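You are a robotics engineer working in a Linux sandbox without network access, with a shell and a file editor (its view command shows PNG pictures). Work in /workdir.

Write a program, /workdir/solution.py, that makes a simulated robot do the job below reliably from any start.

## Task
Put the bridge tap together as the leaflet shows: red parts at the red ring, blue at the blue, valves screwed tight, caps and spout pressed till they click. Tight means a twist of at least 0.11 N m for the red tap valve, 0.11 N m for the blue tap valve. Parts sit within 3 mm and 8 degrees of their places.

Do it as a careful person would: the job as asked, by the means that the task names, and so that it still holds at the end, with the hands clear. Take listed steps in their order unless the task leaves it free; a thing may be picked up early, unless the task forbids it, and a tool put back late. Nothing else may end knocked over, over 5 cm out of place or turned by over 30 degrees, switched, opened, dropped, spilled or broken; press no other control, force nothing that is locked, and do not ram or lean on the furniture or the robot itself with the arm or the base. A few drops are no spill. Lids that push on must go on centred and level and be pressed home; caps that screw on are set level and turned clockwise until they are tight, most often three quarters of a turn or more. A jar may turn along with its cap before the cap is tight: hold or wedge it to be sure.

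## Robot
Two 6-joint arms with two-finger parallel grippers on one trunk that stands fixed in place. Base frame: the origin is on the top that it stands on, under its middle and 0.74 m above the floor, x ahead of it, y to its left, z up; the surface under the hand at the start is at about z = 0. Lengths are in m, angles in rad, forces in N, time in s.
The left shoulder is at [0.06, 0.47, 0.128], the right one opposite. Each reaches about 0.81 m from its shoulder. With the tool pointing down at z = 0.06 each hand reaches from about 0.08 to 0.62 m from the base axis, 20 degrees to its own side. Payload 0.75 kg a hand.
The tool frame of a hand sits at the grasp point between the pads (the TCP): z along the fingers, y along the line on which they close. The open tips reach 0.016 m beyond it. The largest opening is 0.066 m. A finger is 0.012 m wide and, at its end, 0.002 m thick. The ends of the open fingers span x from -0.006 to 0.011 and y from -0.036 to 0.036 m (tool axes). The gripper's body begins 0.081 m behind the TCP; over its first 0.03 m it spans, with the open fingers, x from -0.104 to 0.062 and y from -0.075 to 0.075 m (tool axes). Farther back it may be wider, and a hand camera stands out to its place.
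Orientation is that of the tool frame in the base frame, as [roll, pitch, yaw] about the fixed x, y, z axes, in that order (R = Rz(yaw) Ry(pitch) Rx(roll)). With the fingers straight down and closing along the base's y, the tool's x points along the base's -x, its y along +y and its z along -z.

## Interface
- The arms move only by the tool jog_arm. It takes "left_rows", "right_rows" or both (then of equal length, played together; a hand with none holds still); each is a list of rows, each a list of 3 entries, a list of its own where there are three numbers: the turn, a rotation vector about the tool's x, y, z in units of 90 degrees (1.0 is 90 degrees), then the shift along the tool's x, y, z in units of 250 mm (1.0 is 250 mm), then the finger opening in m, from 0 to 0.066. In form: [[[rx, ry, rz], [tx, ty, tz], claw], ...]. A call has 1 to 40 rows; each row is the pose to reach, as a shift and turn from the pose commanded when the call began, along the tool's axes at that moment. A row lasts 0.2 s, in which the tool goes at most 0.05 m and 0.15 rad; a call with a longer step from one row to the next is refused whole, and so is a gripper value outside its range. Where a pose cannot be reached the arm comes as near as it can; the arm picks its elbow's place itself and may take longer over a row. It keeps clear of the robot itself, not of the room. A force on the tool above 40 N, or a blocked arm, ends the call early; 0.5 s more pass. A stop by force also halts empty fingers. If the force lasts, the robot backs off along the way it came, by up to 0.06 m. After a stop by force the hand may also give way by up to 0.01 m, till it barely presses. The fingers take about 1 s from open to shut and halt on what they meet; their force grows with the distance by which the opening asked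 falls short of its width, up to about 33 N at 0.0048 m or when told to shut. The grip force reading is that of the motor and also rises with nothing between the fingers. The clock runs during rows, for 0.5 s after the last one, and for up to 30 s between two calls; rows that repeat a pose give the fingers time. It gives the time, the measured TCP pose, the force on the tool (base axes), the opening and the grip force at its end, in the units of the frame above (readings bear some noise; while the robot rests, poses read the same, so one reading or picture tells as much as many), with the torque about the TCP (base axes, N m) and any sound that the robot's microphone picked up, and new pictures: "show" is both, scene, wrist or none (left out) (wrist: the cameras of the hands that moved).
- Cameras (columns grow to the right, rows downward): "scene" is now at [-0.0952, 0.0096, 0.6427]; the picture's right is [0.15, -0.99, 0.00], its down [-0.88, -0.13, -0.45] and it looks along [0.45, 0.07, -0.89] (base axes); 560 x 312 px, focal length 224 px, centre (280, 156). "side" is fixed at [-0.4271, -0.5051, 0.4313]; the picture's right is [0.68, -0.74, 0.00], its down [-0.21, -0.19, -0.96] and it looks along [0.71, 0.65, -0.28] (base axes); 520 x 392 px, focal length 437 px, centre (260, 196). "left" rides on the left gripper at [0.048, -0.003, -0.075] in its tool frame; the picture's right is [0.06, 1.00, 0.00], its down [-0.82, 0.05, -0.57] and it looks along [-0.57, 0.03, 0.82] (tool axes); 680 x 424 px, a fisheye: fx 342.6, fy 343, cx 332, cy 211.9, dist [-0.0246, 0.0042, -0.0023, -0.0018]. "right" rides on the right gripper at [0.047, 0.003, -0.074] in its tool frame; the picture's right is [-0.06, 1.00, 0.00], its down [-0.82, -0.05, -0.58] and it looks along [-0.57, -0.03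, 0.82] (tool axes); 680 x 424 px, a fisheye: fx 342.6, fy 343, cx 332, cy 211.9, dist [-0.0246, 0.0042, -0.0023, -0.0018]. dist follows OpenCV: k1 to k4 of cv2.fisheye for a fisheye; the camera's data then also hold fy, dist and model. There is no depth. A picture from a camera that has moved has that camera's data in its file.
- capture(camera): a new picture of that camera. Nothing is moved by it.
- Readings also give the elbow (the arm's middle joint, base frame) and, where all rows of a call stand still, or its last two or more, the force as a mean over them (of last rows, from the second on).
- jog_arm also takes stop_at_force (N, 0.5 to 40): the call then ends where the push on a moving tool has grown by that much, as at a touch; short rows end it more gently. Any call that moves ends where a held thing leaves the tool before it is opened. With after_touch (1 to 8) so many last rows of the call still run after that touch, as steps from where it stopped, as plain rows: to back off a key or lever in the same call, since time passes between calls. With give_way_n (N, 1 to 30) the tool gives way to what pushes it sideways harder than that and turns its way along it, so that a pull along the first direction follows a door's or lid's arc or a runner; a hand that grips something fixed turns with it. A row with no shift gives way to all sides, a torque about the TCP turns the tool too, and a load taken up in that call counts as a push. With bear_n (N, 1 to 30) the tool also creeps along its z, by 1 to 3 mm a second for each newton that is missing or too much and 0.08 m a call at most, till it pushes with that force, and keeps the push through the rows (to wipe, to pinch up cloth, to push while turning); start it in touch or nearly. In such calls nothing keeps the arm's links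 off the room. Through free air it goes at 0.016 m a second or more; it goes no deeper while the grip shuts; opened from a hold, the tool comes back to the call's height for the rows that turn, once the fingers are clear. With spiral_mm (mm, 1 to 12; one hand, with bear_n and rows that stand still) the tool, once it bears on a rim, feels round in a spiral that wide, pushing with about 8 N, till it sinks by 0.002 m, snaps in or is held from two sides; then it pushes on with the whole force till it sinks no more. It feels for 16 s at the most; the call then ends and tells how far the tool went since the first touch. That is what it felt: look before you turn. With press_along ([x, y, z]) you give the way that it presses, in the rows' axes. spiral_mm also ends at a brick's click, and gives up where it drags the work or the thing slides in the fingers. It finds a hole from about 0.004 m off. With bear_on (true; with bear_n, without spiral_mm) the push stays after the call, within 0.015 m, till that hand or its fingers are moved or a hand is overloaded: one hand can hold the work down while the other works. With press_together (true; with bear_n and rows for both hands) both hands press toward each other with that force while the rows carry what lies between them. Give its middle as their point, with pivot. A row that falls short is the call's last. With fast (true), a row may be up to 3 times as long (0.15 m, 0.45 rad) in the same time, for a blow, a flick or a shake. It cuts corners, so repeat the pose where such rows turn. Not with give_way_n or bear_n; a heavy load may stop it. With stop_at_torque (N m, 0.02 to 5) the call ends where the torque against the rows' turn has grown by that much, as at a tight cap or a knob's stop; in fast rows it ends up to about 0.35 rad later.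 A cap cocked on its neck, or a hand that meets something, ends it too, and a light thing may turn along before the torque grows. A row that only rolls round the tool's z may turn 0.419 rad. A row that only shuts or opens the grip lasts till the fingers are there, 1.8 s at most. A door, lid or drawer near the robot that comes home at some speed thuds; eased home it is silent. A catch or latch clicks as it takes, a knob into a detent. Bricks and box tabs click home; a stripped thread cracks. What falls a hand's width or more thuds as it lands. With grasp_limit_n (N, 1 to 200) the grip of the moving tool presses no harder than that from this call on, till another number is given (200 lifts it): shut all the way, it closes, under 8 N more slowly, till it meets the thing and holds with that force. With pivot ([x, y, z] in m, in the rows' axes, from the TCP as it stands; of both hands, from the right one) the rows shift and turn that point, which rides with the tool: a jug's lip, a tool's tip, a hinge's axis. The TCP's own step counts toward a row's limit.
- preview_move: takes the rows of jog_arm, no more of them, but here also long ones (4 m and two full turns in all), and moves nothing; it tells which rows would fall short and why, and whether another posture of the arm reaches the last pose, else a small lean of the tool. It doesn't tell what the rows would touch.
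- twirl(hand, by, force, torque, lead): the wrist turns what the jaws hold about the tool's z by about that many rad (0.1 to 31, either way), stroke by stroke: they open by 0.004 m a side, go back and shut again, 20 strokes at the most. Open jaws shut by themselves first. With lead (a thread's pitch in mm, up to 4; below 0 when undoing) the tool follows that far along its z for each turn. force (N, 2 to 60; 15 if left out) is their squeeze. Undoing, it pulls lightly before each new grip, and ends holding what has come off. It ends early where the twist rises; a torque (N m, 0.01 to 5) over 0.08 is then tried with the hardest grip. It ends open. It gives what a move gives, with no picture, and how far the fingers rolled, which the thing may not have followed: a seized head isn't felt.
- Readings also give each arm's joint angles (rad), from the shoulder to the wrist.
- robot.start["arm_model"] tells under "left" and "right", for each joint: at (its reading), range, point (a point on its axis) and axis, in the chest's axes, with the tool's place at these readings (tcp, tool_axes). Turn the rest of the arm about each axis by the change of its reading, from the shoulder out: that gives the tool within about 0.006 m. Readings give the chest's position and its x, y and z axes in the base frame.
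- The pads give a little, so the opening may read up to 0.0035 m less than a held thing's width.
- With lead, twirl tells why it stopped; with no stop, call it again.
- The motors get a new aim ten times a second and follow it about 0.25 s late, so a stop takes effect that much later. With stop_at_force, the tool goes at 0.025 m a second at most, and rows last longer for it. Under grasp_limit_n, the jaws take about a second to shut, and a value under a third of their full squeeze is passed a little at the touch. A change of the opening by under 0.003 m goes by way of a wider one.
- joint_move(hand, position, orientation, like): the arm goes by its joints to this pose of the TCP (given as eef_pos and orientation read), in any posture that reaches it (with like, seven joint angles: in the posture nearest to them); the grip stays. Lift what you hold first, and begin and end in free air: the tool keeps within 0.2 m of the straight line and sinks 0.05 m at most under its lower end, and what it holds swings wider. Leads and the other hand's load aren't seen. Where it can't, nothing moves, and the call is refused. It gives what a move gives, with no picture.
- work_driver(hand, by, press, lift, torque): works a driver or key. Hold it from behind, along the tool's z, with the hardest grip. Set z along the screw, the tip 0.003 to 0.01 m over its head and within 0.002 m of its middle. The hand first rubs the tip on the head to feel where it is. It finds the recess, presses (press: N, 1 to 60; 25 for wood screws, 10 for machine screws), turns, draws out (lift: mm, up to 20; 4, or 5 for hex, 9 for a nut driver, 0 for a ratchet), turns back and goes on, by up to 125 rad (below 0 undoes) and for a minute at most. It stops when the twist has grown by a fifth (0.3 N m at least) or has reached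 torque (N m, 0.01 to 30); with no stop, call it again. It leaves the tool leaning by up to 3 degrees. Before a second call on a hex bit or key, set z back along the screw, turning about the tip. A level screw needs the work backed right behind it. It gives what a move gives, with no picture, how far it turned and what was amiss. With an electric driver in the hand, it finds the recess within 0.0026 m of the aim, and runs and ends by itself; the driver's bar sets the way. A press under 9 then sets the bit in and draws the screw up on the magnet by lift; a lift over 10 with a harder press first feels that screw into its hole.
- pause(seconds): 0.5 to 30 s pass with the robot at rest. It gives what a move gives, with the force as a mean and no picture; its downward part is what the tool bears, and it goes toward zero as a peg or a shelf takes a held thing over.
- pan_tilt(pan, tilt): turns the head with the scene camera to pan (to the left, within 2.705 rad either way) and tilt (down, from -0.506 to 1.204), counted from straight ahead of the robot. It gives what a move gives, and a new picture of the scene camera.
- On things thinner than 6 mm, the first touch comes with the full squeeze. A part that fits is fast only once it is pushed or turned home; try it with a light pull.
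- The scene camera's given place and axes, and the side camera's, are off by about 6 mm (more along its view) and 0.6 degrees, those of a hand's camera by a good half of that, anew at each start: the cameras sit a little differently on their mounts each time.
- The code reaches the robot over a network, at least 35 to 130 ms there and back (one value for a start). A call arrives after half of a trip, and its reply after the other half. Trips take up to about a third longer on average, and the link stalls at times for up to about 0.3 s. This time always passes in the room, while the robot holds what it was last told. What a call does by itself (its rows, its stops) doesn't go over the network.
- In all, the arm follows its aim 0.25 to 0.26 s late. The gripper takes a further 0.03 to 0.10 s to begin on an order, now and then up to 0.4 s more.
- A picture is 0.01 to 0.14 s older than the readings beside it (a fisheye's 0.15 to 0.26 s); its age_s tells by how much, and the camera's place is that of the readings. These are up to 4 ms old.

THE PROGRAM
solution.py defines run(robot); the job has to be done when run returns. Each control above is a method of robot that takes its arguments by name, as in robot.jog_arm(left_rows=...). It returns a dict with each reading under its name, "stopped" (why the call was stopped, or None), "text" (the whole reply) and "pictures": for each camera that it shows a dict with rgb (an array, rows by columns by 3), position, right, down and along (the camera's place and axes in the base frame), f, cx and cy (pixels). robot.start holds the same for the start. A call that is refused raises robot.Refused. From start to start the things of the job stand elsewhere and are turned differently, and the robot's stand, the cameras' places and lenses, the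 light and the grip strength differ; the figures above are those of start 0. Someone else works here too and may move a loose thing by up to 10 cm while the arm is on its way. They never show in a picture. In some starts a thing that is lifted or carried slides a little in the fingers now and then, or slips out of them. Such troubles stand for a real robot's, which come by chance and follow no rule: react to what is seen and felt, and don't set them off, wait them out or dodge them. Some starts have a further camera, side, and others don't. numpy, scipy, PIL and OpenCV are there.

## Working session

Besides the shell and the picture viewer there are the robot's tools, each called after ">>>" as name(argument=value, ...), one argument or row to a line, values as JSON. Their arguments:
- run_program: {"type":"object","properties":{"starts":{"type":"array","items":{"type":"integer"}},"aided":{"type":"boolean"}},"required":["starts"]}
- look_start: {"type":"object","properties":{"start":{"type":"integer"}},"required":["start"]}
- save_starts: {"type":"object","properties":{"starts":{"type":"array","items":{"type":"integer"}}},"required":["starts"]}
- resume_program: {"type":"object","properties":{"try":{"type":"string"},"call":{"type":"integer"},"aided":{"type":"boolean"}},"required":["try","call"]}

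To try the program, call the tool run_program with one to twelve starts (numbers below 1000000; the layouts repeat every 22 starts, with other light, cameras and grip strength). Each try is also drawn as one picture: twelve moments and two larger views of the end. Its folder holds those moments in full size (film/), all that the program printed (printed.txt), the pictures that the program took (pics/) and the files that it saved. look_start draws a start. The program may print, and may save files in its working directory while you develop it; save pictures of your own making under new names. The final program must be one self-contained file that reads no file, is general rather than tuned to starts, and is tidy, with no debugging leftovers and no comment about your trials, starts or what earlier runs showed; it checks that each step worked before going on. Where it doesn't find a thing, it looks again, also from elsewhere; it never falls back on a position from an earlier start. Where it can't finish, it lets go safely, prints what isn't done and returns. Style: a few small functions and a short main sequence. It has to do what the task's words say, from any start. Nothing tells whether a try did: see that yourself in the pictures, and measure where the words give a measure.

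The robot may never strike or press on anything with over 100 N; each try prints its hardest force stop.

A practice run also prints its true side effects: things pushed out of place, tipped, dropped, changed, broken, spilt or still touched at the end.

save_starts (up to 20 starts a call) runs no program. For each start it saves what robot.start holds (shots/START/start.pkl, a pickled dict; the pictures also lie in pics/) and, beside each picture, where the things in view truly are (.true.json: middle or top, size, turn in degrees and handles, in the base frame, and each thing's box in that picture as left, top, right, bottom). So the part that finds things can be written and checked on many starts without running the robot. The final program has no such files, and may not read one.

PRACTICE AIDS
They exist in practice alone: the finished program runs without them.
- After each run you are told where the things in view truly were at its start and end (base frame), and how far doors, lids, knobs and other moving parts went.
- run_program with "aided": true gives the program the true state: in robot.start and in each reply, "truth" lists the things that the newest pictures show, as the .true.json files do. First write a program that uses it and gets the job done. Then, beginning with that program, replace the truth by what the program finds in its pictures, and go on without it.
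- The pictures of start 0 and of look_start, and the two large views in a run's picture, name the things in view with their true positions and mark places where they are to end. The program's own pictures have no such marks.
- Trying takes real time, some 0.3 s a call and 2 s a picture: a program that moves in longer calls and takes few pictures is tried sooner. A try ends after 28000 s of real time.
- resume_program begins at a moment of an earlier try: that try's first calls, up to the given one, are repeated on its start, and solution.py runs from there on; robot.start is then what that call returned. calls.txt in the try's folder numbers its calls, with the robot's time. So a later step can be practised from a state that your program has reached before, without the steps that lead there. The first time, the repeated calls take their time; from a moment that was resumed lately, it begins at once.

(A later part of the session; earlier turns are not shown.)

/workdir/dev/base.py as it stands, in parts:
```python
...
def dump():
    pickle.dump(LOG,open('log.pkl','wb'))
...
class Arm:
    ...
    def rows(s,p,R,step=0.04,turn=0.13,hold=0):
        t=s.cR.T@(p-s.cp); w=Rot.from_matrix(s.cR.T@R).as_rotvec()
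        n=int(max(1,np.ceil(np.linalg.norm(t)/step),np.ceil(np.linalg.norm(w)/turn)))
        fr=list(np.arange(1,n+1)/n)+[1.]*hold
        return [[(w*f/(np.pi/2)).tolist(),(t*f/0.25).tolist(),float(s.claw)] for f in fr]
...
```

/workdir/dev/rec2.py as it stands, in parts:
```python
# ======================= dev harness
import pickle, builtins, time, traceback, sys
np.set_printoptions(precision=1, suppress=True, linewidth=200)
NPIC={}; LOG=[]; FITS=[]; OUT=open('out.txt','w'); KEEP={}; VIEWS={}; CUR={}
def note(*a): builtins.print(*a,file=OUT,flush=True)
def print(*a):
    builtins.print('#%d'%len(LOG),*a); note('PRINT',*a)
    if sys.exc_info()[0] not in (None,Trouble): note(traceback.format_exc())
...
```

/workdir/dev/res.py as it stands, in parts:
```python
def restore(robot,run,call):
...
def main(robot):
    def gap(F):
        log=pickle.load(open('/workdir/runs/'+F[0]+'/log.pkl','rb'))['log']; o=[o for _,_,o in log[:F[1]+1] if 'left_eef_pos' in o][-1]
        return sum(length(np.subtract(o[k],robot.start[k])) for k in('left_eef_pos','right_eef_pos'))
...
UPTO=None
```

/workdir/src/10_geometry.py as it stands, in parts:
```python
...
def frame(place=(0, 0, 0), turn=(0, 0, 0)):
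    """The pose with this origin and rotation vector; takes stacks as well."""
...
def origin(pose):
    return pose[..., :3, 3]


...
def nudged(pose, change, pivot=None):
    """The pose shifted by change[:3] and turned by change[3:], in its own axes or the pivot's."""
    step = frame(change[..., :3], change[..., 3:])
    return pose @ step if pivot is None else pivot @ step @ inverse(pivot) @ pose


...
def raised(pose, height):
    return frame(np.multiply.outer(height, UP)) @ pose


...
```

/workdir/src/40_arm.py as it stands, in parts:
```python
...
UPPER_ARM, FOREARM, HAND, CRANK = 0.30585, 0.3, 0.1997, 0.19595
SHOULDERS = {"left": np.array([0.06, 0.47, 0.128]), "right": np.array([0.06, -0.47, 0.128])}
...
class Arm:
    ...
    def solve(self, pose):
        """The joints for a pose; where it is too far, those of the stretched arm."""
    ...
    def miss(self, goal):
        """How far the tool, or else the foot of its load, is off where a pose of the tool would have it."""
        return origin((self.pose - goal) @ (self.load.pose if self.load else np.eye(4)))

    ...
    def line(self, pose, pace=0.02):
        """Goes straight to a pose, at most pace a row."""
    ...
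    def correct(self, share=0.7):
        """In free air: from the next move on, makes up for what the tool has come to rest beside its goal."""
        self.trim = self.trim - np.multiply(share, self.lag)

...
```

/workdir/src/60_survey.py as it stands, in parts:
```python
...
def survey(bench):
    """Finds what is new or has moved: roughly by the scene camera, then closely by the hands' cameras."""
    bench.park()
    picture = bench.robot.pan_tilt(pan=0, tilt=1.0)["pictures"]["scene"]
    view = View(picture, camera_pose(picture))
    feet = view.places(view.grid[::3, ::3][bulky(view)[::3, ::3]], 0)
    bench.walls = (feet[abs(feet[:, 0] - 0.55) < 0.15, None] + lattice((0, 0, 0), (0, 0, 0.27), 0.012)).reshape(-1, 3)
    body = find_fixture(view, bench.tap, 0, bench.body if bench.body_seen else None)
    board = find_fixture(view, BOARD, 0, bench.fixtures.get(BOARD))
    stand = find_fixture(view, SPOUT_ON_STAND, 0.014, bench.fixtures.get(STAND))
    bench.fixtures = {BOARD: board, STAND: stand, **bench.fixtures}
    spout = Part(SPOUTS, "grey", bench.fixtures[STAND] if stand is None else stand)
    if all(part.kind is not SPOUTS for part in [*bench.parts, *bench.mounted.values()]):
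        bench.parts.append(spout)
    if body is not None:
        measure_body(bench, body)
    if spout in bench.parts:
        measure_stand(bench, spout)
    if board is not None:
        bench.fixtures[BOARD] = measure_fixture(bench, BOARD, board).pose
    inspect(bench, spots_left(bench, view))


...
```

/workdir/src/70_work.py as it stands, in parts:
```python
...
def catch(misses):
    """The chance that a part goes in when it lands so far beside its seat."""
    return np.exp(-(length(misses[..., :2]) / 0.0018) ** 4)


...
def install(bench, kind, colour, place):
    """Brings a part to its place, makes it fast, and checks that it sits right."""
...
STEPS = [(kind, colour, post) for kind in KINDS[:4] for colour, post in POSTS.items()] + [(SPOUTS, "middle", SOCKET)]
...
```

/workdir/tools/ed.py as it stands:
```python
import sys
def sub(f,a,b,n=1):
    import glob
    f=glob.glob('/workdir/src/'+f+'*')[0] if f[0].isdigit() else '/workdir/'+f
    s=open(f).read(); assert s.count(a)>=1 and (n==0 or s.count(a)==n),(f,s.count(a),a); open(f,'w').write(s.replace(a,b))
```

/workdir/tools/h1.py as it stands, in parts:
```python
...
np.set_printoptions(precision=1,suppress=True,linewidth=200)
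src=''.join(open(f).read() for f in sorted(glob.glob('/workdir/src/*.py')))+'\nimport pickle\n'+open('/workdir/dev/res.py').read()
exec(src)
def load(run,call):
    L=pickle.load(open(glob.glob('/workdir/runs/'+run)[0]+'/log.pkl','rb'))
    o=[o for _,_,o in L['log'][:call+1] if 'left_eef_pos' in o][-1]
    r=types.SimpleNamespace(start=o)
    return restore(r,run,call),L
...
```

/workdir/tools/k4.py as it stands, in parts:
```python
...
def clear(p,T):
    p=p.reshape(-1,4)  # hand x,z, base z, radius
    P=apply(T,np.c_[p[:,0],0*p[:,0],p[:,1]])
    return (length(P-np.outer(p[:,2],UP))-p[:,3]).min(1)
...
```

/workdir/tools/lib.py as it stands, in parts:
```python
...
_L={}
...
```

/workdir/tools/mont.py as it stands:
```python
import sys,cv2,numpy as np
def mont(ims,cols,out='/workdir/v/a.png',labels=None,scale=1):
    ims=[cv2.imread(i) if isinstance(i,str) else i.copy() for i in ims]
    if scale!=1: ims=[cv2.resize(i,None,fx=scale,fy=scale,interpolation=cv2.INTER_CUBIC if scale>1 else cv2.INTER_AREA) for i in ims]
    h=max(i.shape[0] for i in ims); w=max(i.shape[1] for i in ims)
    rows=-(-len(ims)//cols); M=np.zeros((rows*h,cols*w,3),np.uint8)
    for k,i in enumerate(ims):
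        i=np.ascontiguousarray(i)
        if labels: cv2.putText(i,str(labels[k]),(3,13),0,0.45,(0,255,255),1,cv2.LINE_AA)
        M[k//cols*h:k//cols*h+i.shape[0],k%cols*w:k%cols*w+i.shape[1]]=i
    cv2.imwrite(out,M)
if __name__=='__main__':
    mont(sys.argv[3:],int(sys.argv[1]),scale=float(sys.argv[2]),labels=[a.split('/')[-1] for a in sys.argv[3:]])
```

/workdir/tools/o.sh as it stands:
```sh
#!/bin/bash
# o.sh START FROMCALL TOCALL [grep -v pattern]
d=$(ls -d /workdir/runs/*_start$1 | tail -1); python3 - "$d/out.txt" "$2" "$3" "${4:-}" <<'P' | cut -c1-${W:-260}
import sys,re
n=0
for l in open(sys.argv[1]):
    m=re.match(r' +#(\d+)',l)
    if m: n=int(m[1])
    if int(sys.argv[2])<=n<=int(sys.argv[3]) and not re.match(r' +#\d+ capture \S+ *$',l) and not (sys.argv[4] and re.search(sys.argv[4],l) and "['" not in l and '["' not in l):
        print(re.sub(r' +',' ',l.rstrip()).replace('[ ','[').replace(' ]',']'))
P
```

```bash
cd /workdir/tools; cat p2.py | head -40; ls; W=130 ./o.sh 132 400 440 'views_of_tap' | head -60
```

```text
from lib import *
# per peck: estimated vs true vector from load to seat at the look; contact point
TN=dict(VALVE='tap valve',SHROUD='shroud',HEAD='head',CAP='index'); KK=dict(VALVE=VALVES,SHROUD=SHROUDS,HEAD=HEADS,CAP=CAPS)
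def pecks(r):
    L=load(r); log=L['log']; F=L['fits']; out=[]
    for i,f in enumerate(F):
        if f['label'].startswith('see_body') and F[i-1]['label'].startswith('look_at_load') and F[i-1]['ids']==f['ids']:
            loads=[g for g in F if g['ids']==f['ids'] and g['label'].startswith('look_at')]; far=max(loads[1:],key=lambda g:g['q'],default=loads[0]); ld=far if far['q']>1.18*loads[0]['q'] else loads[0]
            name=ld['label'].split()[1]; K=KK[name]; c=L['views'][f['ids'][0]][0]['call']; T=log[c][2].get('truth') or []; h='left' if f['ids'][0][0]=='L' else 'right'
            B=f['pose']; mid=apply(ld['pose'],K.shape.middle)
            tops=[origin(B@raised(p@K.seats[0],K.entry)) for p in POSTS.values()]; j=np.argmin([length(t-mid) for t in tops]); top=tops[j]
            tl=[t for t in T if TN[name] in t['name']]
            tb=[t for o in log[c::-1] for t in o[2].get('truth') or [] if 'body' in t['name']][0]
            tv=[t for t in T if 'tap valve' in t['name'] and length(np.array(t['centre'][:2])-top[:2])<.025]
            if not tl: continue
            tl=min(tl,key=lambda t:length(mid-t['centre']))
            tt=np.array(tv[0]['centre']) if tv and K is not VALVES else origin(on_table(*tb['centre'][:2],tb['yaw']*DEG)@list(POSTS.values())[j])
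            n=c+1
            while n+1<len(log) and h+'_rows' in log[n+1][1]: n+=1
            P=np.array([log[k][2][h+'_eef_pos'] for k in range(c-1,n+1) if h+'_eef_pos' in log[k][2]]); move=P-P[0]
            dz=top[2]-ld['pose'][2,3]; k=np.argmax(move[:,2]<max(dz+.001,move[:,2].min()+.001))
            cam=f['cams'][0]; ey=unit(cam[:3,0]*(1,1,0)); ex=np.cross(UP,ey); A=np.array([ex,ey])
            out.append(dict(id=f['ids'][0],call=c,name=name,err=A@((top-mid)-(tt-tl['centre']))*1e3,est=A@(move[k]-(top-mid))*1e3,depth=(move[:,2].min()-dz)*1e3,q=(ld['q'],f['q'],0),tilt=180-lean(cam)/DEG,zerr=(mid[2]-tl['centre'][2]-(top[2]-origin(raised(POSTS['red']@K.seats[0],K.entry))[2]))*1e3))
    return out
if __name__=='__main__':
    for p in pecks(sys.argv[1]):
        if int(sys.argv[2])<=p['call']<=int(sys.argv[3]): print(p['id'],p['name'],'vision err',p['err'].round(1),'z %.1f'%p['zerr'],'est miss',p['est'].round(1),'true',(p['est']+p['err']).round(1),'depth %.0f'%p['depth'],'q %.2f %.2f %.2f'%p['q'])
a1.py
a10.py
a2.py
a3.py
a4.py
a5.py
a6.py
a7.py
a8.py
a9.py
ak.py
b1.py
b2.py
b3.py
build.sh
c1.py
c2.py
c3.py
c4.py
c5.py
c6.py
cam.py
d1.py
d2.py
d3.py
ed.py
f1.py
f2.py
f3.py
f4.py
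f5.py
f6.py
f7.py
f8.py
fit.py
fits.py
g1.py
g2.py
g3.py
h1.py
h2.py
h3.py
h4.py
h5.py
h6.py
h7.py
h8.py
h9.py
j.py
k1.py
k2.py
k3.py
k4.py
k5.py
kin.py
lay.py
lib.py
m1.py
mont.py
o.sh
p1.py
p2.py
p3.py
p4.py
peck.py
pics.py
q1.py
r1.py
r2.py
r3.py
r4.py
s1.py
s10.py
s2.py
s3.py
s4.py
s5.py
s6.py
s7.py
s8.py
s9.py
sm.py
t1.py
truth.py
 #400 t954 l 7 [278.4 -89.4 45.] lag [-1.1 -0.7 1.3] F [-0.3 -0.9 -6.6] Tz 0.08 w17.8
 fit look_at_load CAP L56 q0.85 [279.3 -91.7 25.] lean 0.8@129 yaw 0.4 chg [1.5 0.1 -0.3] [-0. -0.2 0.1] TRUE d[7.3 2.3 -0.4] yaw 
 fit look_at_load CAP L56 q0.86 [279.3 -91.8 25.1] lean 2.2@97 yaw 0.1 chg [1.7 0.1 -0.5] [-0.1 -1.8 0.4] TRUE d[7.3 2.5 -0.3] yaw
== thread_on
== sight
 #402 t959 l 16 [128.9 109.4 176.5] lag [-0. -0.1 0.8] F [3.8 -10.7 0.6] Tz 0.04 w17.8
 fit look_at_load CAP L57 q0.52 [129. 107.8 156.3] lean 0.6@-164 yaw -26.2 chg [0.3 -0.2 -0.4] [0. 0.3 -0.1] TRUE d[1.9 -0.3 0.9] 
 fit look_at_load CAP L57 q0.63 [129.7 108.8 158.1] lean 0.5@-160 yaw -26.0 chg [0.9 -0.3 -2.6] [0. 0.2 -0.3] TRUE d[2.7 0.7 2.7] 
 fit see_body tap L57 q0.49 [150.1 52.1 -0.4] lean 0.3@-117 yaw -85.9 chg [-0. -1.4 -0.1] [0.3 -0. 0.6]
 #404 t962 l 5 [142.4 124.8 174.1] lag [-1. 0. -0.3] F [3.8 -9.9 1.6] Tz -0.02 w17.8
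 #405 t963 l 4 [142.9 125.7 171.8] lag [-0.5 0.9 1.3] F [1.3 -0.3 3.8] Tz -0.1 w17.8
 #406 t964 l 4 [143.3 125.2 166.3] lag [-0.1 0.5 -0.2] F [-0.3 0.1 4.4] Tz -0.07 w17.8
 #407 t966 l 5 [143.9 124.6 162.6] lag [0.5 0. -0.9] F [0. -0.1 4.2] Tz -0.14 w17.8
 #408 t968 l 5 [143.9 124.9 160.5] lag [0.5 0.2 0.] F [1.9 -0.8 6.1] Tz -0.14 w17.8
 #409 t969 l 5 [143.7 123.6 160.2] lag [0.3 -1.3 2.7] F [1.8 -2.8 13.] Tz -0.15 w17.8
 #410 t971 l 6 [143.7 123.5 173.3] lag [0.4 -1.4 -0.2] F [-0.4 -1.9 -6.] Tz 0.05 w17.8
== sight
 #411 t973 l 4 [126.2 109.6 173.1] lag [-1.8 1.4 -0.5] F [-2.5 6.8 -2.3] Tz -0.08 w17.8
 fit look_at_load CAP L58 q0.65 [126.8 108.6 154.8] lean 0.2@165 yaw -26.4 chg [0.1 -0. -0.3] [-0. -0. -0.] TRUE d[2.8 0.5 2.4] ya
 fit look_at_load CAP L58 q0.71 [127.1 108.9 155.5] lean 0.6@21 yaw -26.3 chg [0.4 0.1 -1.2] [0.4 -0.6 -0.3] TRUE d[3.2 0.9 3.1] y
 fit see_body tap L58 q0.44 [149.9 52.2 -0.6] lean 0.4@-99 yaw -86.0 chg [0.2 -1.4 -0.1] [0.4 0.1 0.5]
 #413 t975 l 5 [142. 123.5 170.9] lag [-1.4 -1. -0.3] F [2.9 -10. 0.2] Tz 0.06 w17.8
 #414 t976 l 4 [140.7 125.4 168.9] lag [-0.9 1.6 -1.3] F [4.6 -7.7 1.2] Tz -0.16 w17.8
 #415 t978 l 4 [141.4 123.7 166.5] lag [-0.2 -0. 0.3] F [1. -1.7 3.6] Tz -0.14 w17.8
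 #416 t979 l 5 [141.6 124. 163.7] lag [0. 0.2 0.5] F [0.9 0.3 3.8] Tz -0.13 w17.8
 #417 t981 l 5 [141.4 123.5 160.9] lag [-0.2 -0.3 0.7] F [1.1 -0.7 3.6] Tz -0.14 w17.8
 #418 t982 l 4 [141.7 122.5 160.1] lag [0.1 -1.4 2.9] F [1.2 -1.9 10.2] Tz -0.13 w17.8
 #419 t984 l 6 [141. 122.3 174.5] lag [-0.6 -1.7 1.3] F [0.7 -1.7 -6.1] Tz 0.11 w17.8
== sight
 #420 t986 l 4 [126.5 109.4 174.] lag [-1.4 1.3 0.7] F [-1.6 7.5 -1.1] Tz -0.11 w17.8
 fit look_at_load CAP L59 q0.65 [127.6 108.7 156.4] lean 0.2@157 yaw -26.4 chg [0.1 -0. -0.4] [0. -0. -0.] TRUE d[3.6 0.6 3.] yaw 
 fit look_at_load CAP L59 q0.70 [127.8 108.9 156.9] lean 0.4@14 yaw -26.3 chg [0.3 0.1 -1.] [0.3 -0.4 -0.3] TRUE d[3.8 0.9 3.5] ya
 fit see_body tap L59 q0.48 [150.1 52. -0.4] lean 0.3@-100 yaw -85.9 chg [0.2 -1.4 0.] [0.3 0.1 0.7]
 #422 t988 l 5 [141.9 124.2 172.6] lag [-1.3 -0.2 0.6] F [4.5 -9.9 0.7] Tz 0.11 w17.8
 #423 t990 l 4 [140.5 127.2 170.3] lag [-1.8 1. 0.3] F [3.8 -9.3 2.4] Tz -0.1 w17.8
 #424 t991 l 4 [141.7 126.3 166.7] lag [-0.6 -0.1 0.7] F [0.1 -1. 5.4] Tz -0.16 w17.8
 #425 t992 l 4 [141.7 126.7 162.7] lag [-0.6 0.4 -0.2] F [0.3 -1.4 4.7] Tz -0.12 w17.8
 #426 t994 l 4 [141.8 126.3 160.3] lag [-0.5 -0.1 0.4] F [-3. 6.1 3.1] Tz 0.11 w17.8
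 #427 t995 l 4 [141.7 125.9 160.2] lag [-0.5 -0.5 3.2] F [-0.5 1.9 10.2] Tz -0.13 w17.8
 #428 t997 l 6 [142.2 125.9 172.9] lag [-0.1 -0.5 -0.] F [0. -2.3 -5.9] Tz 0.13 w17.8
== sight
 #429 t999 l 4 [127. 108.4 173.3] lag [-0.8 0.6 0.4] F [-2.1 8.4 -2.2] Tz -0.14 w17.8
 fit look_at_load CAP L60 q0.70 [128.2 108. 155.8] lean 0.1@-139 yaw -26.5 chg [0. 0. -0.2] [0. -0.1 -0.] TRUE d[3.2 0.9 3.4] yaw 
 fit look_at_load CAP L60 q0.72 [128.2 108. 155.9] lean 0.5@7 yaw -26.3 chg [0.1 0.1 -0.3] [0.3 -0.5 -0.3] TRUE d[3.3 0.9 3.5] yaw
 fit see_body tap L60 q0.50 [150.2 51.8 -0.4] lean 0.4@-118 yaw -85.9 chg [0.2 -1.8 -0.] [0.4 -0. 0.7]
 #431 t1001 l 5 [141.8 123. 172.9] lag [-1.2 -0.9 1.6] F [3.9 -9.8 -0.3] Tz 0.13 w17.8
 #432 t1003 l 4 [143.1 121.3 170.6] lag [-1. -0.4 0.9] F [-3.8 6.1 -3.2] Tz 0.04 w17.8
 #433 t1004 l 4 [143.5 122. 165.6] lag [-0.6 0.4 -0.2] F [1.6 -1. 4.3] Tz -0.11 w17.8
 #434 t1006 l 5 [143.9 122.3 162.7] lag [-0.2 0.7 -0.] F [-0.1 -0.1 4.5] Tz -0.09 w17.8
 #435 t1007 l 4 [144.1 122.2 160.3] lag [-0. 0.6 0.6] F [0. 1.7 6.6] Tz -0.16 w17.8
 #436 t1009 l 5 [144.3 121. 160.] lag [0.2 -0.7 3.2] F [2.6 -2.1 12.8] Tz -0.1 w17.8
 #437 t1010 l 6 [144.1 120.7 173.4] lag [0. -1.1 0.6] F [0.5 -1.2 -6.9] Tz 0.05 w17.8
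== sight
 #438 t1012 l 4 [126.6 108.7 173.8] lag [-1.1 0.9 1.] F [-2.4 8.9 -1.3] Tz -0.12 w17.8
 fit look_at_load CAP L61 q0.69 [127.7 108.4 156.5] lean 0.2@170 yaw -26.4 chg [0.1 0. -0.2] [0. -0.1 -0.] TRUE d[3.7 1.3 4.1] yaw
 fit look_at_load CAP L61 q0.72 [127.7 108.4 156.7] lean 0.3@10 yaw -26.2 chg [0.1 0.1 -0.4] [0.3 -0.4 -0.3] TRUE d[3.8 1.4 4.3] y
 fit see_body tap L61 q0.49 [150.1 52. -0.6] lean 0.3@-109 yaw -85.9 chg [0.1 -1.5 -0.2] [0.3 0. 0.7]
 #440 t1014 l 5 [140.8 123.5 172.5] lag [-2.1 -0.7 0.7] F [3.1 -9.7 -0.2] Tz 0.08 w17.8
```

```bash
cd /workdir/tools; export OMP_NUM_THREADS=1; python3 p2.py 132 393 479; echo; python3 p2.py 134 229 438; echo; python3 p2.py 138 362 456; echo; python3 p2.py 141 236 348; W=170 ./o.sh 132 466 479 'views_of_tap' | tail -14
```

```text
L57 CAP vision err [-1.4  0.7] z 2.7 est miss [-1.7  2.5] true [-3.1  3.2] depth 1 q 0.63 0.49 0.00
L58 CAP vision err [-1.3  0.7] z 2.5 est miss [-4.7  1. ] true [-6.   1.8] depth 1 q 0.65 0.44 0.00
L59 CAP vision err [-1.9  0.2] z 3.0 est miss [-1.8 -0.1] true [-3.6  0.1] depth 1 q 0.65 0.48 0.00
L60 CAP vision err [-2.2  0.7] z 3.4 est miss [-2.8  4.1] true [-5.   4.8] depth 1 q 0.70 0.50 0.00
L61 CAP vision err [-2.6  0.5] z 4.3 est miss [0.7 3. ] true [-1.8  3.5] depth 2 q 0.69 0.49 0.00
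L62 CAP vision err [-1.9  0.6] z 3.6 est miss [0.2 6.1] true [-1.7  6.7] depth 2 q 0.70 0.46 0.00
L63 CAP vision err [-2.3  0.5] z 3.4 est miss [-4.9  4.1] true [-7.2  4.6] depth 1 q 0.70 0.48 0.00
L64 CAP vision err [-2.4  1.1] z 3.3 est miss [1.2 0.4] true [-1.2  1.4] depth -6 q 0.69 0.47 0.00

L30 SHROUD vision err [-0.2 -0.9] z 1.8 est miss [-0.7 -0. ] true [-0.9 -0.9] depth 1 q 0.55 0.36 0.00
L31 SHROUD vision err [-0.6 -0.5] z 1.2 est miss [0.4 0.5] true [-0.2  0. ] depth 2 q 0.58 0.41 0.00
L32 SHROUD vision err [-0.9 -1.2] z 0.8 est miss [0.1 0.3] true [-0.7 -0.8] depth 1 q 0.59 0.42 0.00
L33 SHROUD vision err [ 0.2 -0.5] z 1.6 est miss [0.9 0.3] true [ 1.1 -0.2] depth 1 q 0.58 0.39 0.00
L34 SHROUD vision err [-0.5 -1.3] z 1.5 est miss [1.3 0.1] true [ 0.8 -1.2] depth 1 q 0.59 0.37 0.00
L35 SHROUD vision err [-0.6 -0.9] z 1.4 est miss [ 1. -0.] true [ 0.4 -0.9] depth 1 q 0.61 0.40 0.00
L36 SHROUD vision err [ 0.1 -0.8] z 1.7 est miss [-1.   0.4] true [-0.8 -0.3] depth 1 q 0.61 0.44 0.00
L37 SHROUD vision err [0.6 0.1] z 1.4 est miss [0.1 1.5] true [0.8 1.6] depth 2 q 0.61 0.41 0.00
L38 SHROUD vision err [ 0.  -0.7] z 1.4 est miss [1.  0.2] true [ 1.  -0.4] depth 1 q 0.60 0.41 0.00
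L39 SHROUD vision err [ 0.3 -0.7] z 2.1 est miss [0.6 0.4] true [ 1.  -0.3] depth 2 q 0.61 0.42 0.00
L40 SHROUD vision err [ 0.3 -0.7] z 1.1 est miss [-1.1  1.8] true [-0.9  1.1] depth 1 q 0.61 0.41 0.00
L41 SHROUD vision err [0.6 0. ] z 1.0 est miss [ 0.5 -0.3] true [ 1.1 -0.3] depth 1 q 0.60 0.47 0.00
L42 SHROUD vision err [ 1.2 -0.6] z 1.2 est miss [0.  0.1] true [ 1.3 -0.5] depth 2 q 0.60 0.37 0.00
L43 SHROUD vision err [ 1.1 -1.1] z 1.3 est miss [126.  113.3] true [127.  112.2] depth -125 q 0.61 0.41 0.00
R21 SHROUD vision err [-0.4  0.4] z 2.7 est miss [-0.1  0.1] true [-0.5  0.5] depth -31 q 0.66 0.60 0.00

L40 HEAD vision err [ 0.1 -0.8] z 1.6 est miss [-0.3  0. ] true [-0.2 -0.8] depth -20 q 0.47 0.55 0.00
L41 HEAD vision err [ 1.2 -0.2] z 1.7 est miss [ 2.5 -0.9] true [ 3.7 -1.2] depth 2 q 0.47 0.58 0.00
L42 HEAD vision err [0.4 0.3] z 2.2 est miss [ 0.5 -3.6] true [ 0.8 -3.3] depth 1 q 0.50 0.54 0.00
L43 HEAD vision err [ 0.4 -0. ] z 2.2 est miss [1.6 2.3] true [2.  2.2] depth 1 q 0.48 0.54 0.00
L44 HEAD vision err [-0.3 -0.3] z 1.5 est miss [ 3.7 -3.4] true [ 3.4 -3.7] depth 1 q 0.52 0.58 0.00
L45 HEAD vision err [-0.2 -0.1] z 2.1 est miss [4.3 0.2] true [4.  0.1] depth 2 q 0.52 0.57 0.00
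L46 HEAD vision err [ 0.6 -0.1] z 1.8 est miss [-2.1 -0.7] true [-1.6 -0.8] depth -26 q 0.51 0.57 0.00

L34 SHROUD vision err [-1.3  0.2] z 3.6 est miss [-1.2  0.2] true [-2.5  0.4] depth 2 q 0.53 0.54 0.00
L35 SHROUD vision err [-0.7  0.5] z 2.7 est miss [-3.   1.4] true [-3.7  1.9] depth 3 q 0.50 0.56 0.00
L36 SHROUD vision err [-1.2 -0.3] z 3.6 est miss [-2.7 -1.8] true [-3.9 -2.1] depth 3 q 0.52 0.54 0.00
L37 SHROUD vision err [-0.5 -0.3] z 3.6 est miss [-0.8  3. ] true [-1.3  2.7] depth 3 q 0.49 0.59 0.00
L38 SHROUD vision err [-0.3  0.4] z 3.5 est miss [ 0.3 -1.3] true [ 0.  -0.9] depth -27 q 0.50 0.57 0.00
L43 SHROUD vision err [1.1 0.4] z 1.3 est miss [-0.8 -1.9] true [ 0.3 -1.5] depth -17 q 0.63 0.68 0.00
L44 SHROUD vision err [0.8 1. ] z 0.8 est miss [-0.  -0.3] true [0.8 0.7] depth -29 q 0.60 0.68 0.00
 #470 t1058 l 5 [143.1 127.1 162.1] lag [-0.3 0.1 -0.1] F [0.2 0. 4.4] Tz -0.15 w17.8
 #471 t1059 l 4 [143.5 127.8 158.6] lag [0.1 0.8 -0.6] F [-0.6 -1.3 3.8] Tz -0.15 w17.8
 #472 t1061 l 5 [144. 127.4 155.7] lag [0.5 0.5 -0.5] F [0.5 1.1 4.1] Tz -0.13 w17.8
 #473 t1062 l 4 [143.9 128.2 153.5] lag [0.4 1.2 0.3] F [1.4 0.1 9.2] Tz -0.15 w17.8 ['heard: snap']
 #474 t1064 l 1 [144.2 127.8 152.3] lag [0.8 0.8 -0.9] F [0.6 0.2 2.9] Tz -0.15 w33.8
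 #475 t1066 l 8 [154.6 140. 200.9] lag [-0.5 -0.1 1.4] F [0.8 -4.1 -4.6] Tz 0.1 w33.8
== measure
 #476 t1070 l 12 [130. 168.6 232.] lag [-1.5 -0.5 0.9] F [3.2 -9.5 2.3] Tz 0.01 w66.0
 #478 t1075 l 18 [188. 126.7 231.3] lag [-1. -0.6 0.2] F [-5.3 9.4 -6.] Tz 0.1 w66.0
 fit measure CAP L65 L66 q0.74 [-75.4 0.1 133.8] lean 0.4@160 yaw 60.3 chg [-0.1 0.3 1.6] [-0.4 -0.1 -0.2] TRUE d[0.2 0.2 1.4] yaw 86.0 tilt 0 z 0.132
 fit measure CAP L65 L66 q0.75 [-75.3 0.1 133.9] lean 1.3@165 yaw 60.3 chg [-0.1 0.3 1.7] [-1.3 -0.3 -0.1] TRUE d[0.2 0.3 1.5] yaw 86.0 tilt 0 z 0.132
== install middle spout @479
 PLAN cost 9.9 right False cpu 13
== take_hold right spout [386.3 -288.1 13.7] lean 0.8@150 yaw -86.3 grasp z167 az-94 tilt27
```

```bash
cd /workdir/tools; export OMP_NUM_THREADS=1; grep -n WARN ../runs/036*/out.txt | cut -c1-200 | head; W=150 ./o.sh 134 229 236; cat > rp.py <<'E'
# rp.py RUN CALL UPTO: replays a logged run from an install checkpoint with the present code (replies from the log)
import sys,pickle,glob,types
import numpy as np, lib
np.set_printoptions(precision=1,suppress=True,linewidth=200)
src=''.join(open(f).read() for f in sorted(glob.glob('/workdir/src/*.py')))+'\nimport pickle\n'+open('/workdir/dev/res.py').read()
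exec(src)
class Fake:
    Refused=KeyError
    def __init__(s,run,call,upto):
        s.run,s.n,s.upto,s.log=run,call,upto,lib.load(run)['log']; s.start=[o for _,_,o in s.log[:call+1] if 'left_eef_pos' in o][-1]
    def __getattr__(s,name):
        def g(**k):
            s.n+=1
            if s.n>s.upto: raise SystemExit
            n,_,o=s.log[s.n]; assert n==name,(s.n,n,name)
            for p in o.get('pictures',{}).values(): p['rgb']=lib.img(s.run,p['id'])[...,::-1]
            return o
        return g
def replay(run,call,upto):
    r=Fake(run,call,upto); b=restore(r,run,call)
    for a in b.arms: a.sure=True
    return r,b
if __name__=='__main__':
    r,b=replay(sys.argv[1],int(sys.argv[2]),int(sys.argv[3]))
    _l=lower
    def lower(arm,goal,*a):
        x=_l(arm,goal,*a); print(r.n,'goal',origin(goal)*1e3,'landing',x*1e3,np.round(arm.goal,2).tolist()); return x
    install(b,*STEPS[len(b.mounted)])
E
python3 rp.py 036_start134 229 300
```

```text
 fit views_of_tap tap R17 q0.58 [280. -62.9 -0.3] lean 0.1@-140 yaw -25.3 chg [-1.5 1.9 -0.4] [0.1 -0.1 -0.3]
 fit views_of_tap tap R17 q0.59 [280. -62.8 -0.5] lean 0.2@-157 yaw -25.4 chg [-1.5 2.1 -0.6] [0.1 -0.1 -0.4]
 fit views_of_tap tap R18 q0.56 [281. -63.7 -1.2] lean 0.1@-0 yaw -25.5 chg [1.5 0.1 -1.1] [-0. 0.1 -0.2]
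 fit views_of_tap tap R18 q0.56 [281.2 -63.8 -1.5] lean 0.1@27 yaw -25.5 chg [1.7 0. -1.4] [-0.1 0.1 -0.2]
 fit measure VALVE R17 R18 q0.50 [-75.4 -0.1 58.3] lean 0.5@-25 yaw 14.7 chg [-0.4 0. 0.1] [0.3 0.4 -0.1] TRUE d[-0.1 -0.6 0.3] yaw 20.0 tilt 0 z 0.05
 fit measure VALVE R17 R18 q0.51 [-75.8 -0.1 58.5] lean 0.8@-19 yaw 14.1 chg [-0.8 0.1 0.3] [0.4 0.6 -0.7] TRUE d[-0.3 -0.5 0.4] yaw 20.0 tilt 0 z 0.0
== install blue shroud @229
 PLAN cost 3.2 left False cpu 1
 PLAN cost 3.6 left False cpu 2
== take_hold left shroud [221.6 384.1 12.2] lean 0.0@-117 yaw 0.9 grasp z23 az-150 tilt40
 #230 t584 r 17 [320.2 -469.8 302.7] lag [0.1 0.3 1.6] F [8.7 0.9 5.] Tz -0.03 w65.9
 #231 t589 l 24 [253.8 406.5 73.7] lag [-0. 3.2 -0.2] F [-0.4 0.4 4.1] Tz -0.14 w56.2
 fit take_hold SHROUD L28 q0.57 [220.1 382.8 12.7] lean 0.1@-23 yaw 0.9 chg [-1.5 -1.3 0.5] [0. 0.1 0.] TRUE d[0.2 -0.3 3.7] yaw 16.0 tilt 0 z 0.009
 #233 t591 l 5 [239.8 397.6 55.] lag [1.3 3.8 -0.3] F [0.9 1.1 4.7] Tz -0.19 w56.2
 #234 t593 l 6 [225. 386.9 36.5] lag [0.3 1.3 0.3] F [1.1 0.9 5.] Tz -0.14 w56.2
 #235 t594 l 1 [224.5 386.1 36.] lag [-0.2 0.5 -0.1] F [-0.2 -1. 3.7] Tz -0.02 w36.7
 #236 t598 l 13 [226.2 384.9 104.4] lag [1.8 -0.6 0.2] F [0.9 -1.4 -6.6] Tz 0.1 w36.7
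246 goal [347.7 -93.3 110.5] landing [-1.3  1.4 30.5] [-1.06, 0.59, 1.17, -0.18, 0.73, 0.27]
257 goal [348.1 -95.  110.4] landing [-1.8  3.9 31.6] [-1.06, 0.59, 1.17, -0.19, 0.72, 0.27]
269 goal [347.8 -95.4 110.6] landing [-1.8  3.6 31.4] [-1.06, 0.6, 1.18, -0.19, 0.71, 0.27]
281 goal [348.  -94.3 110.3] landing [-2.   3.9 31.7] [-1.06, 0.59, 1.18, -0.19, 0.71, 0.27]
292 goal [348.4 -94.5 110.3] landing [-2.6  4.  31.6] [-1.06, 0.59, 1.18, -0.18, 0.71, 0.27]
```

```bash
cd /workdir/tools; export OMP_NUM_THREADS=1; cat > j2.py <<'E'
from lib import *
# reconstructs commanded joints per call; gives (call, hand, commanded path, measured joints, force)
class A(Arm):
    def __init__(s,n): s.name=n; s.shoulder=SHOULDERS[n]; s.shift=np.zeros(3); s.offsets=np.zeros(6)
def track(r):
    log=load(r)['log']; arms={n:A(n) for n in SHOULDERS}; aim={}; out=[]
    for c,(name,k,o) in enumerate(log):
        h=k.get('hand') or ('left' if 'left_rows' in k else 'right' if 'right_rows' in k else None)
        if not h: continue
        a=arms[h]; a.reply=o
        if name=='joint_move': aim[h]=frame(k['position'],Rotation.from_euler('xyz',k['orientation']).as_rotvec()); continue
        if aim.get(h) is None: continue
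        R=np.array([np.r_[np.array(t)*.25,np.array(w)*np.pi/2] for w,t,_ in k[h+'_rows']]); P=np.r_[aim[h][None],nudged(aim[h],R)]
        if o['stopped'] or 'out of reach' in o['text']: aim[h]=None; continue
        aim[h]=P[-1]; out.append(dict(call=c,h=h,cmd=a.solve(P),q=a.joints,F=np.array(o[h+'_force']),w=o[h+'_grip_width'],T=np.array(o[h+'_ft_torque'])))
    return out
if __name__=='__main__':
    last=None
    for d in track(sys.argv[1]):
        if int(sys.argv[2])<=d['call']<=int(sys.argv[3]):
            print(d['call'],d['h'][0],'dcmd',((d['cmd'][-1]-d['cmd'][0])*1e3).round().astype(int),'dq',((d['q']-last)*1e3).round().astype(int),'err',((d['q']-d['cmd'][-1])*1e3).round().astype(int))
        last=d['q']
E
python3 j2.py 134 231 270
```

```text
231 l dcmd [  -1  399  573 -338 -325 2744] dq [  -4  380  571 -345 -299 2784] err [ 3  2  0 13  0 -2]
233 l dcmd [-35   8  75 -24 -86   6] dq [-29  10  72 -23 -86  11] err [ 9  4 -3 13  0  4]
234 l dcmd [-41  19  68 -33 -92   8] dq [-42  17  68 -29 -89   5] err [ 8  2 -3 16  2  1]
235 l dcmd [0 0 0 0 0 0] dq [-3  2  1 -2 -1  3] err [ 5  4 -3 14  2  4]
236 l dcmd [   0 -199  -95   15  243 -100] dq [   0 -185  -82    9  237 -101] err [ 4 19 10  8 -4  4]
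238 l dcmd [ -989   720 -1322   232  -648 -2434] dq [ -996   702 -1308   226  -648 -2433] err [-2  1 24  2 -4  5]
240 l dcmd [  9 -89 118 -13 -41  14] dq [  2 -53 108  -7 -34   9] err [-9 36 14  8  3  0]
241 l dcmd [  0  42  66 -12 -75  17] dq [  3  10  63 -14 -73  19] err [-6  4 11  6  5  1]
242 l dcmd [  2   9 -10  -1   1   2] dq [ 1  9  0 -1 -2  0] err [-7  4 20  7  3 -2]
243 l dcmd [  2   8 -13   0   6   0] dq [ 2  8 -9 -1  5  0] err [-7  4 24  5  2 -1]
244 l dcmd [ 0  2  7 -2 -9  2] dq [ 0  2 -1 -2 -8  4] err [-6  4 17  5  3  0]
245 l dcmd [ 0  2  7 -2 -9  2] dq [ 1  0  1 -5 -2  5] err [-5  2 10  1 10  3]
246 l dcmd [ 0  2  7 -2 -9  2] dq [ 1 -2  5 -3 -7  3] err [-4 -1  8  0 12  4]
247 l dcmd [  0 -41 -62  10  56 -14] dq [  0  -9 -32  10  32 -18] err [ -5  30  38   1 -12  -1]
248 l dcmd [ -12   67 -125   18   85  -28] dq [  -8   42 -134   22   94  -25] err [-1  4 28  4 -3  3]
250 l dcmd [  8 -93 128 -14 -54  18] dq [  2 -62 117 -11 -53  17] err [-8 35 18  7 -2  1]
251 l dcmd [  1  45  61 -13 -73  19] dq [  2  13  55 -14 -63  17] err [-7  3 13  6  8 -1]
252 l dcmd [  3  11 -13  -2   3   3] dq [ 4 11 -4 -2  3  4] err [-6  2 22  5  8  0]
253 l dcmd [  1   9 -16   2   7  -2] dq [  0   9 -13   0   2   1] err [-6  3 25  3  3  4]
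254 l dcmd [ 0  2  7 -2 -9  2] dq [ 1  1  0 -3 -5  2] err [-6  2 17  1  7  4]
255 l dcmd [ 0  2  7 -2 -9  2] dq [  0   1   1   0 -10   0] err [-6  1 11  3  6  1]
256 l dcmd [ 0  2  7 -2 -9  2] dq [  0  -1   4  -3 -10   4] err [-6 -2  8  2  5  3]
257 l dcmd [ 0  2  7 -2 -9  2] dq [ 0  2  1 -4 -9  4] err [-6 -2  2  0  5  5]
258 l dcmd [  0 -43 -68  12  64 -17] dq [  0  -7 -37   8  56 -14] err [-5 33 33 -3 -4  7]
259 l dcmd [ -13   60 -111   18   80  -29] dq [ -11   22 -102   24   70  -32] err [ -3  -4  42   3 -13   4]
261 l dcmd [  7 -90 121 -12 -48  14] dq [  3 -48  87  -8 -27  11] err [-8 38  8  7  8  2]
262 l dcmd [  1  45  61 -13 -73  19] dq [  2   8  77 -24 -86  30] err [-7  1 25 -4 -5 13]
263 l dcmd [  4  11 -19  -1   8   3] dq [ 4 10 -7  3  4 -4] err [ -7   0  36   0 -10   6]
264 l dcmd [  1   8 -17   2   8  -2] dq [  0   6 -17   1   8  -1] err [ -8  -2  36  -1 -10   7]
265 l dcmd [ 0  2  7 -2 -9  2] dq [ 1  3  1 -2 -9  2] err [ -7   0  30  -1 -10   7]
266 l dcmd [ 0  2  7 -2 -9  2] dq [ 0  1  1 -1 -8  2] err [-7 -1 24  0 -9  7]
267 l dcmd [ 0  2  7 -2 -9  2] dq [-1  0  1  0 -9  0] err [-7 -3 18  2 -9  5]
268 l dcmd [ 0  2  7 -2 -9  2] dq [ 1  0  3 -5 -7  1] err [-6 -5 14 -1 -7  4]
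269 l dcmd [ 0  2  7 -2 -8  2] dq [ 0 -1  3  2 -5 -1] err [-7 -7 11  2 -3  0]
270 l dcmd [  0 -44 -77  13  73 -19] dq [  0  -5 -51  10  68 -15] err [-7 31 36 -2 -9  4]
```

```bash
cd /workdir/tools; export OMP_NUM_THREADS=1; cat > j3.py <<'E'
from j2 import *
import lib
D={}
for d in sorted(glob.glob('/workdir/runs/03[236]_*')):
    r=d.split('/')[-1]; T=track(r); lib._L.clear()
    for h in SHOULDERS:
        s=np.zeros(6); rows=[]; prev=None; ref=None
        for t in [t for t in T if t['h']==h]:
            # a backlash follower tells which joints truly were moving at the end
            for q in t['cmd'][1:]:
                if ref is None: ref=q.copy()
                band=np.array([.012,.03,.015,.012,.012,.012]); ref=np.clip(ref,q-band,q+band); s=(q-ref)/band
            if len(t['cmd'])>8: rows.append(np.r_[t['q'],t['q']-t['cmd'][-1],s,t['w']])
        D[r,h]=np.array(rows)
pickle.dump(D,open('/tmp/j3.pkl','wb'))
E
python3 j3.py; cat > j4.py <<'E'
from lib import *
D=pickle.load(open('/tmp/j3.pkl','rb'))
def feats(X,j):
    q=X[:,:6]; s=X[:,12+j]; fo=np.sin(q[:,1]+q[:,2]); out=UPPER_ARM*np.sin(q[:,1]+CRANK)+FOREARM*fo
    ho=fo*np.cos(q[:,4])+np.cos(q[:,1]+q[:,2])*np.sin(q[:,4])*np.cos(q[:,3]); one=np.ones(len(q))
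    return [np.c_[one,s],np.c_[out,s*out,ho],np.c_[one,s,ho,out-.35],np.c_[one,s,np.sin(q[:,3])*np.sin(q[:,4])],np.c_[one,s,ho],np.c_[one,s]][j]
for j in range(6):
    C=[]
    for k,X in D.items():
        X=X[(abs(X[:,12+j])>.97)&(abs(X[:,6:12]).max(1)<.06)]
        if len(X)<15: continue
        F=feats(X,j); c=np.linalg.lstsq(F,X[:,6+j]*1e3,rcond=None)[0]; C.append(np.r_[c,(X[:,6+j]*1e3-F@c).std()])
    C=np.array(C); print(j,'mean',C.mean(0),'sd',C.std(0))
X=np.concatenate(list(D.values())); X=X[(abs(X[:,14])>.97)&(abs(X[:,6:12]).max(1)<.06)]
for lo in np.arange(.6,2.8,.2):
    m=(X[:,2]>lo)&(X[:,2]<lo+.2); print('bend %.1f'%lo,*['%s n%d %.1f sd %.1f'%(sg,(m&(X[:,14]*sg>0)).sum(),X[m&(X[:,14]*sg>0),8].mean()*1e3,X[m&(X[:,14]*sg>0),8].std()*1e3) for sg in(1,-1)], 'waist',(X[m,6]*X[m,12]).mean().round(4),X[m,6].std().round(4))
E
python3 j4.py 2>/dev/null
```

```text
0 mean [ 0.26 -2.22  2.82] sd [1.03 0.57 0.85]
1 mean [ 39.16 -28.17   0.86   3.28] sd [3.66 1.52 2.96 0.79]
2 mean [ 8.85 -5.88  1.68 11.28  4.39] sd [ 1.71  1.12  4.9  12.7   1.19]
3 mean [ -0.16  -1.3  -10.58   2.79] sd [1.21 0.75 3.31 0.62]
4 mean [-1.2  -2.    5.88  3.83] sd [1.58 0.92 4.57 0.67]
5 mean [-0.25 -3.9   4.6 ] sd [1.01 0.84 0.8 ]
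bend 0.6 1 n1 -0.9 sd 0.0 -1 n32 15.7 sd 9.9 waist -0.0019 0.0032
bend 0.8 1 n12 7.3 sd 8.1 -1 n182 17.1 sd 11.0 waist -0.0012 0.0046
bend 1.0 1 n235 8.0 sd 8.5 -1 n407 16.0 sd 7.6 waist -0.0017 0.0034
bend 1.2 1 n277 5.5 sd 5.1 -1 n538 15.8 sd 5.5 waist -0.0019 0.0031
bend 1.4 1 n336 5.1 sd 4.3 -1 n460 15.3 sd 4.5 waist -0.0018 0.0038
bend 1.6 1 n720 2.8 sd 4.4 -1 n362 15.5 sd 4.3 waist -0.0022 0.004
bend 1.8 1 n234 2.1 sd 4.2 -1 n159 15.4 sd 3.9 waist -0.002 0.0037
bend 2.0 1 n370 3.2 sd 4.0 -1 n126 15.4 sd 3.2 waist -0.0017 0.0038
bend 2.2 1 n190 0.8 sd 3.4 -1 n106 15.1 sd 2.9 waist -0.0018 0.0049
bend 2.4 1 n152 1.2 sd 3.0 -1 n52 15.1 sd 3.6 waist -0.0021 0.0057
bend 2.6 1 n25 0.8 sd 2.6 -1 n1 13.1 sd 0.0 waist -0.0027 0.0078
```

```bash
cd /workdir/tools; cat > /tmp/e.py <<'E'
from ed import sub
sub('70', '''    chances, rim = np.ones(len(offsets)), -np.inf if kind.clicks else 0.012
''', '''    chances, drift, rim = np.ones(len(offsets)), 0, -np.inf if kind.clicks else 0.012
''')
sub('70', '''@ chances)] * (attempt > 0)
''', '''@ chances)] * (attempt > 0) - drift
''')
sub('70', '''        chances, rim = chances ** 0.97 * (1 - 0.85 * catch(offsets - landing)), max(rim, min(landing[2], 0.007))
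''', '''        chances = chances ** 0.97 * (1 - 0.85 * catch(offsets - landing))
        drift, rim = (drift + landing - offset) * (0.5, 0.5, 0), max(rim, min(landing[2], 0.007))
''')
sub('70', '''    arm.line(raised(goal, max(arm.miss(goal)[2], kind.lift) - 0.002))
    return goal
''', '''    arm.line(raised(goal, max(arm.miss(goal)[2], kind.lift) - 0.002))
    arm.correct(0.5)
    return goal
''')
E
PYTHONPATH=. python3 /tmp/e.py; W=230 ./o.sh 137 6 470 | grep -E "RECOG|pan_tilt|install" | cut -c1-230; cat h5.py
```

```text
== install blue valve @6
 #7 pan_tilt S1
 RECOG R8 R9 red h16 cap [210.9 -213.4 11.4] lean 0.0@-52 yaw 0.6 q0.59 TRUE d[2.9 -0.4 2.] yaw -41.0 tilt 0 z 0.009 |CAP 1 q0.62 e4798 |CAP 0 q0.59 e4384 |CAP 83 q0.48 e2363 |CAP 85 q0.56 e2331
 RECOG R10 R11 blue h10 cap [440.6 -165.6 2.1] lean 0.0@165 yaw 0.2 q0.68 TRUE d[3.7 -7.7 1.7] yaw 86.0 tilt 0 z 0.0 |CAP 1 q0.69 e5983 |CAP 1 q0.69 e5959 |CAP 89 q0.54 e3235 |CAP 88 q0.54 e3224
 RECOG L8 L9 blue h42 valve [447.7 102.2 -1.9] lean 0.5@172 yaw -0.1 q0.55 TRUE d[5.4 -2.8 -1.9] yaw 167.0 tilt 0 z 0.0 |VALVE 0 q0.55 e5009 |VALVE 0 q0.55 e4981 |CAP 86 q0.48 e1672 |CAP 85 q0.47 e1540
 RECOG L10 L11 grey h30 shroud [333.5 192.5 9.5] lean 0.0@-47 yaw 0.1 q0.43 TRUE d[1.6 -2.6 0.5] yaw 139.0 tilt 0 z 0.009 |SHROUD 1 q0.42 e1086 |SHROUD 1 q0.41 e1075 |SHROUD 4 q0.36 e887 |SHROUD 173 q0.33 e622
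 RECOG L12 L13 red h42 valve [499.8 277.6 -2.4] lean 0.9@-179 yaw 0.5 q0.50 TRUE d[2.3 0.5 -2.4] yaw 138.0 tilt 0 z 0.0 |VALVE 0 q0.50 e8585 |VALVE 0 q0.48 e8279 |CAP 0 q0.49 e4810 |CAP 0 q0.49 e4785
 RECOG L14 L15 grey h28 shroud [240.3 355.8 8.7] lean 0.0@-41 yaw -0.9 q0.43 TRUE d[4.4 -2.3 -0.3] yaw 162.0 tilt 0 z 0.009 |SHROUD 1 q0.44 e1390 |SHROUD 1 q0.44 e1375 |SHROUD 3 q0.41 e1257 |SHROUD 4 q0.37 e1099
 RECOG L16 L17 grey h24 cross head [322.9 394.7 10.8] lean 0.0@-79 yaw 40.1 q0.44 TRUE d[4.9 -1.3 1.8] yaw -94.0 tilt 0 z 0.009 |HEAD 2 q0.45 e628 |HEAD 2 q0.45 e622 |HEAD 5 q0.42 e559 |HEAD 5 q0.38 e475
== install red valve @156
== install blue shroud @232
== install red shroud @280
== install blue cross head @310
 RECOG L42 L43 grey h14 cross head [131.2 92.8 2.9] lean 0.0@-72 yaw -1.0 q0.38 TRUE d[0.2 -2.2 2.9] yaw 135.0 tilt 0 z 0.0 |HEAD 1 q0.38 e400 |HEAD 1 q0.38 e398 |HEAD 8 q0.38 e304 |HEAD 8 q0.36 e263
== install red cross head @361
 #363 pan_tilt S2
 RECOG L64 L65 grey h24 cross head [236.7 158.5 11.3] lean 0.0@86 yaw 24.6 q0.39 TRUE d[0.7 -1.5 2.3] yaw 71.0 tilt 0 z 0.009 |HEAD 0 q0.40 e477 |HEAD 0 q0.39 e457 |HEAD 9 q0.38 e341 |HEAD 8 q0.37 e293
 RECOG L68 L69 grey h174 None |HEAD 3 q0.20 e293 |SHROUD 11 q0.57 e193 |SHROUD 2 q0.23 e176 |SHROUD 174 q0.39 e156
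from lib import *
r=sys.argv[1]; L=load(r); P=np.array(eval(sys.argv[2])); out=[];lab=[]
for i in sys.argv[3:]:
    v=getview(r,i); u=v.pixels(P[None])[0]; im=img(r,i).copy()
    if i[0]!='S':
        tool=v.pose@inverse(L['keep']['mount'][i[0]=='R'])
        for side in (1,-1):
            corners = v.pixels(apply(tool, (FINGER_COVER + (0, .033, 0)) * (1, side, 1)))
            v.hide(cv2.fillPoly(np.zeros(v.free.shape, np.uint8), [corners.astype(np.int32)], 1))
    S=spots_in(v); s=min(S,key=lambda s:length(s.pixels.mean(0)-u),default=None)
    vis=0<u[0]<im.shape[1] and 0<u[1]<im.shape[0]
    print(i,u,vis and v.free[int(u[1]),int(u[0])],s and (s.colour,s.place,length(s.pixels.mean(0)-u)))
    for s in S: cv2.circle(im,tuple(s.pixels.mean(0).astype(int)),9,dict(grey=(0,255,0),red=(0,0,255),blue=(255,0,0))[s.colour],1)
    cv2.circle(im,tuple(u.astype(int)),16,(255,0,255),1)
    if vis: out.append(cv2.resize(im,(680,424))); lab.append(i)
mont(out[:4],2,labels=lab,scale=1)
```

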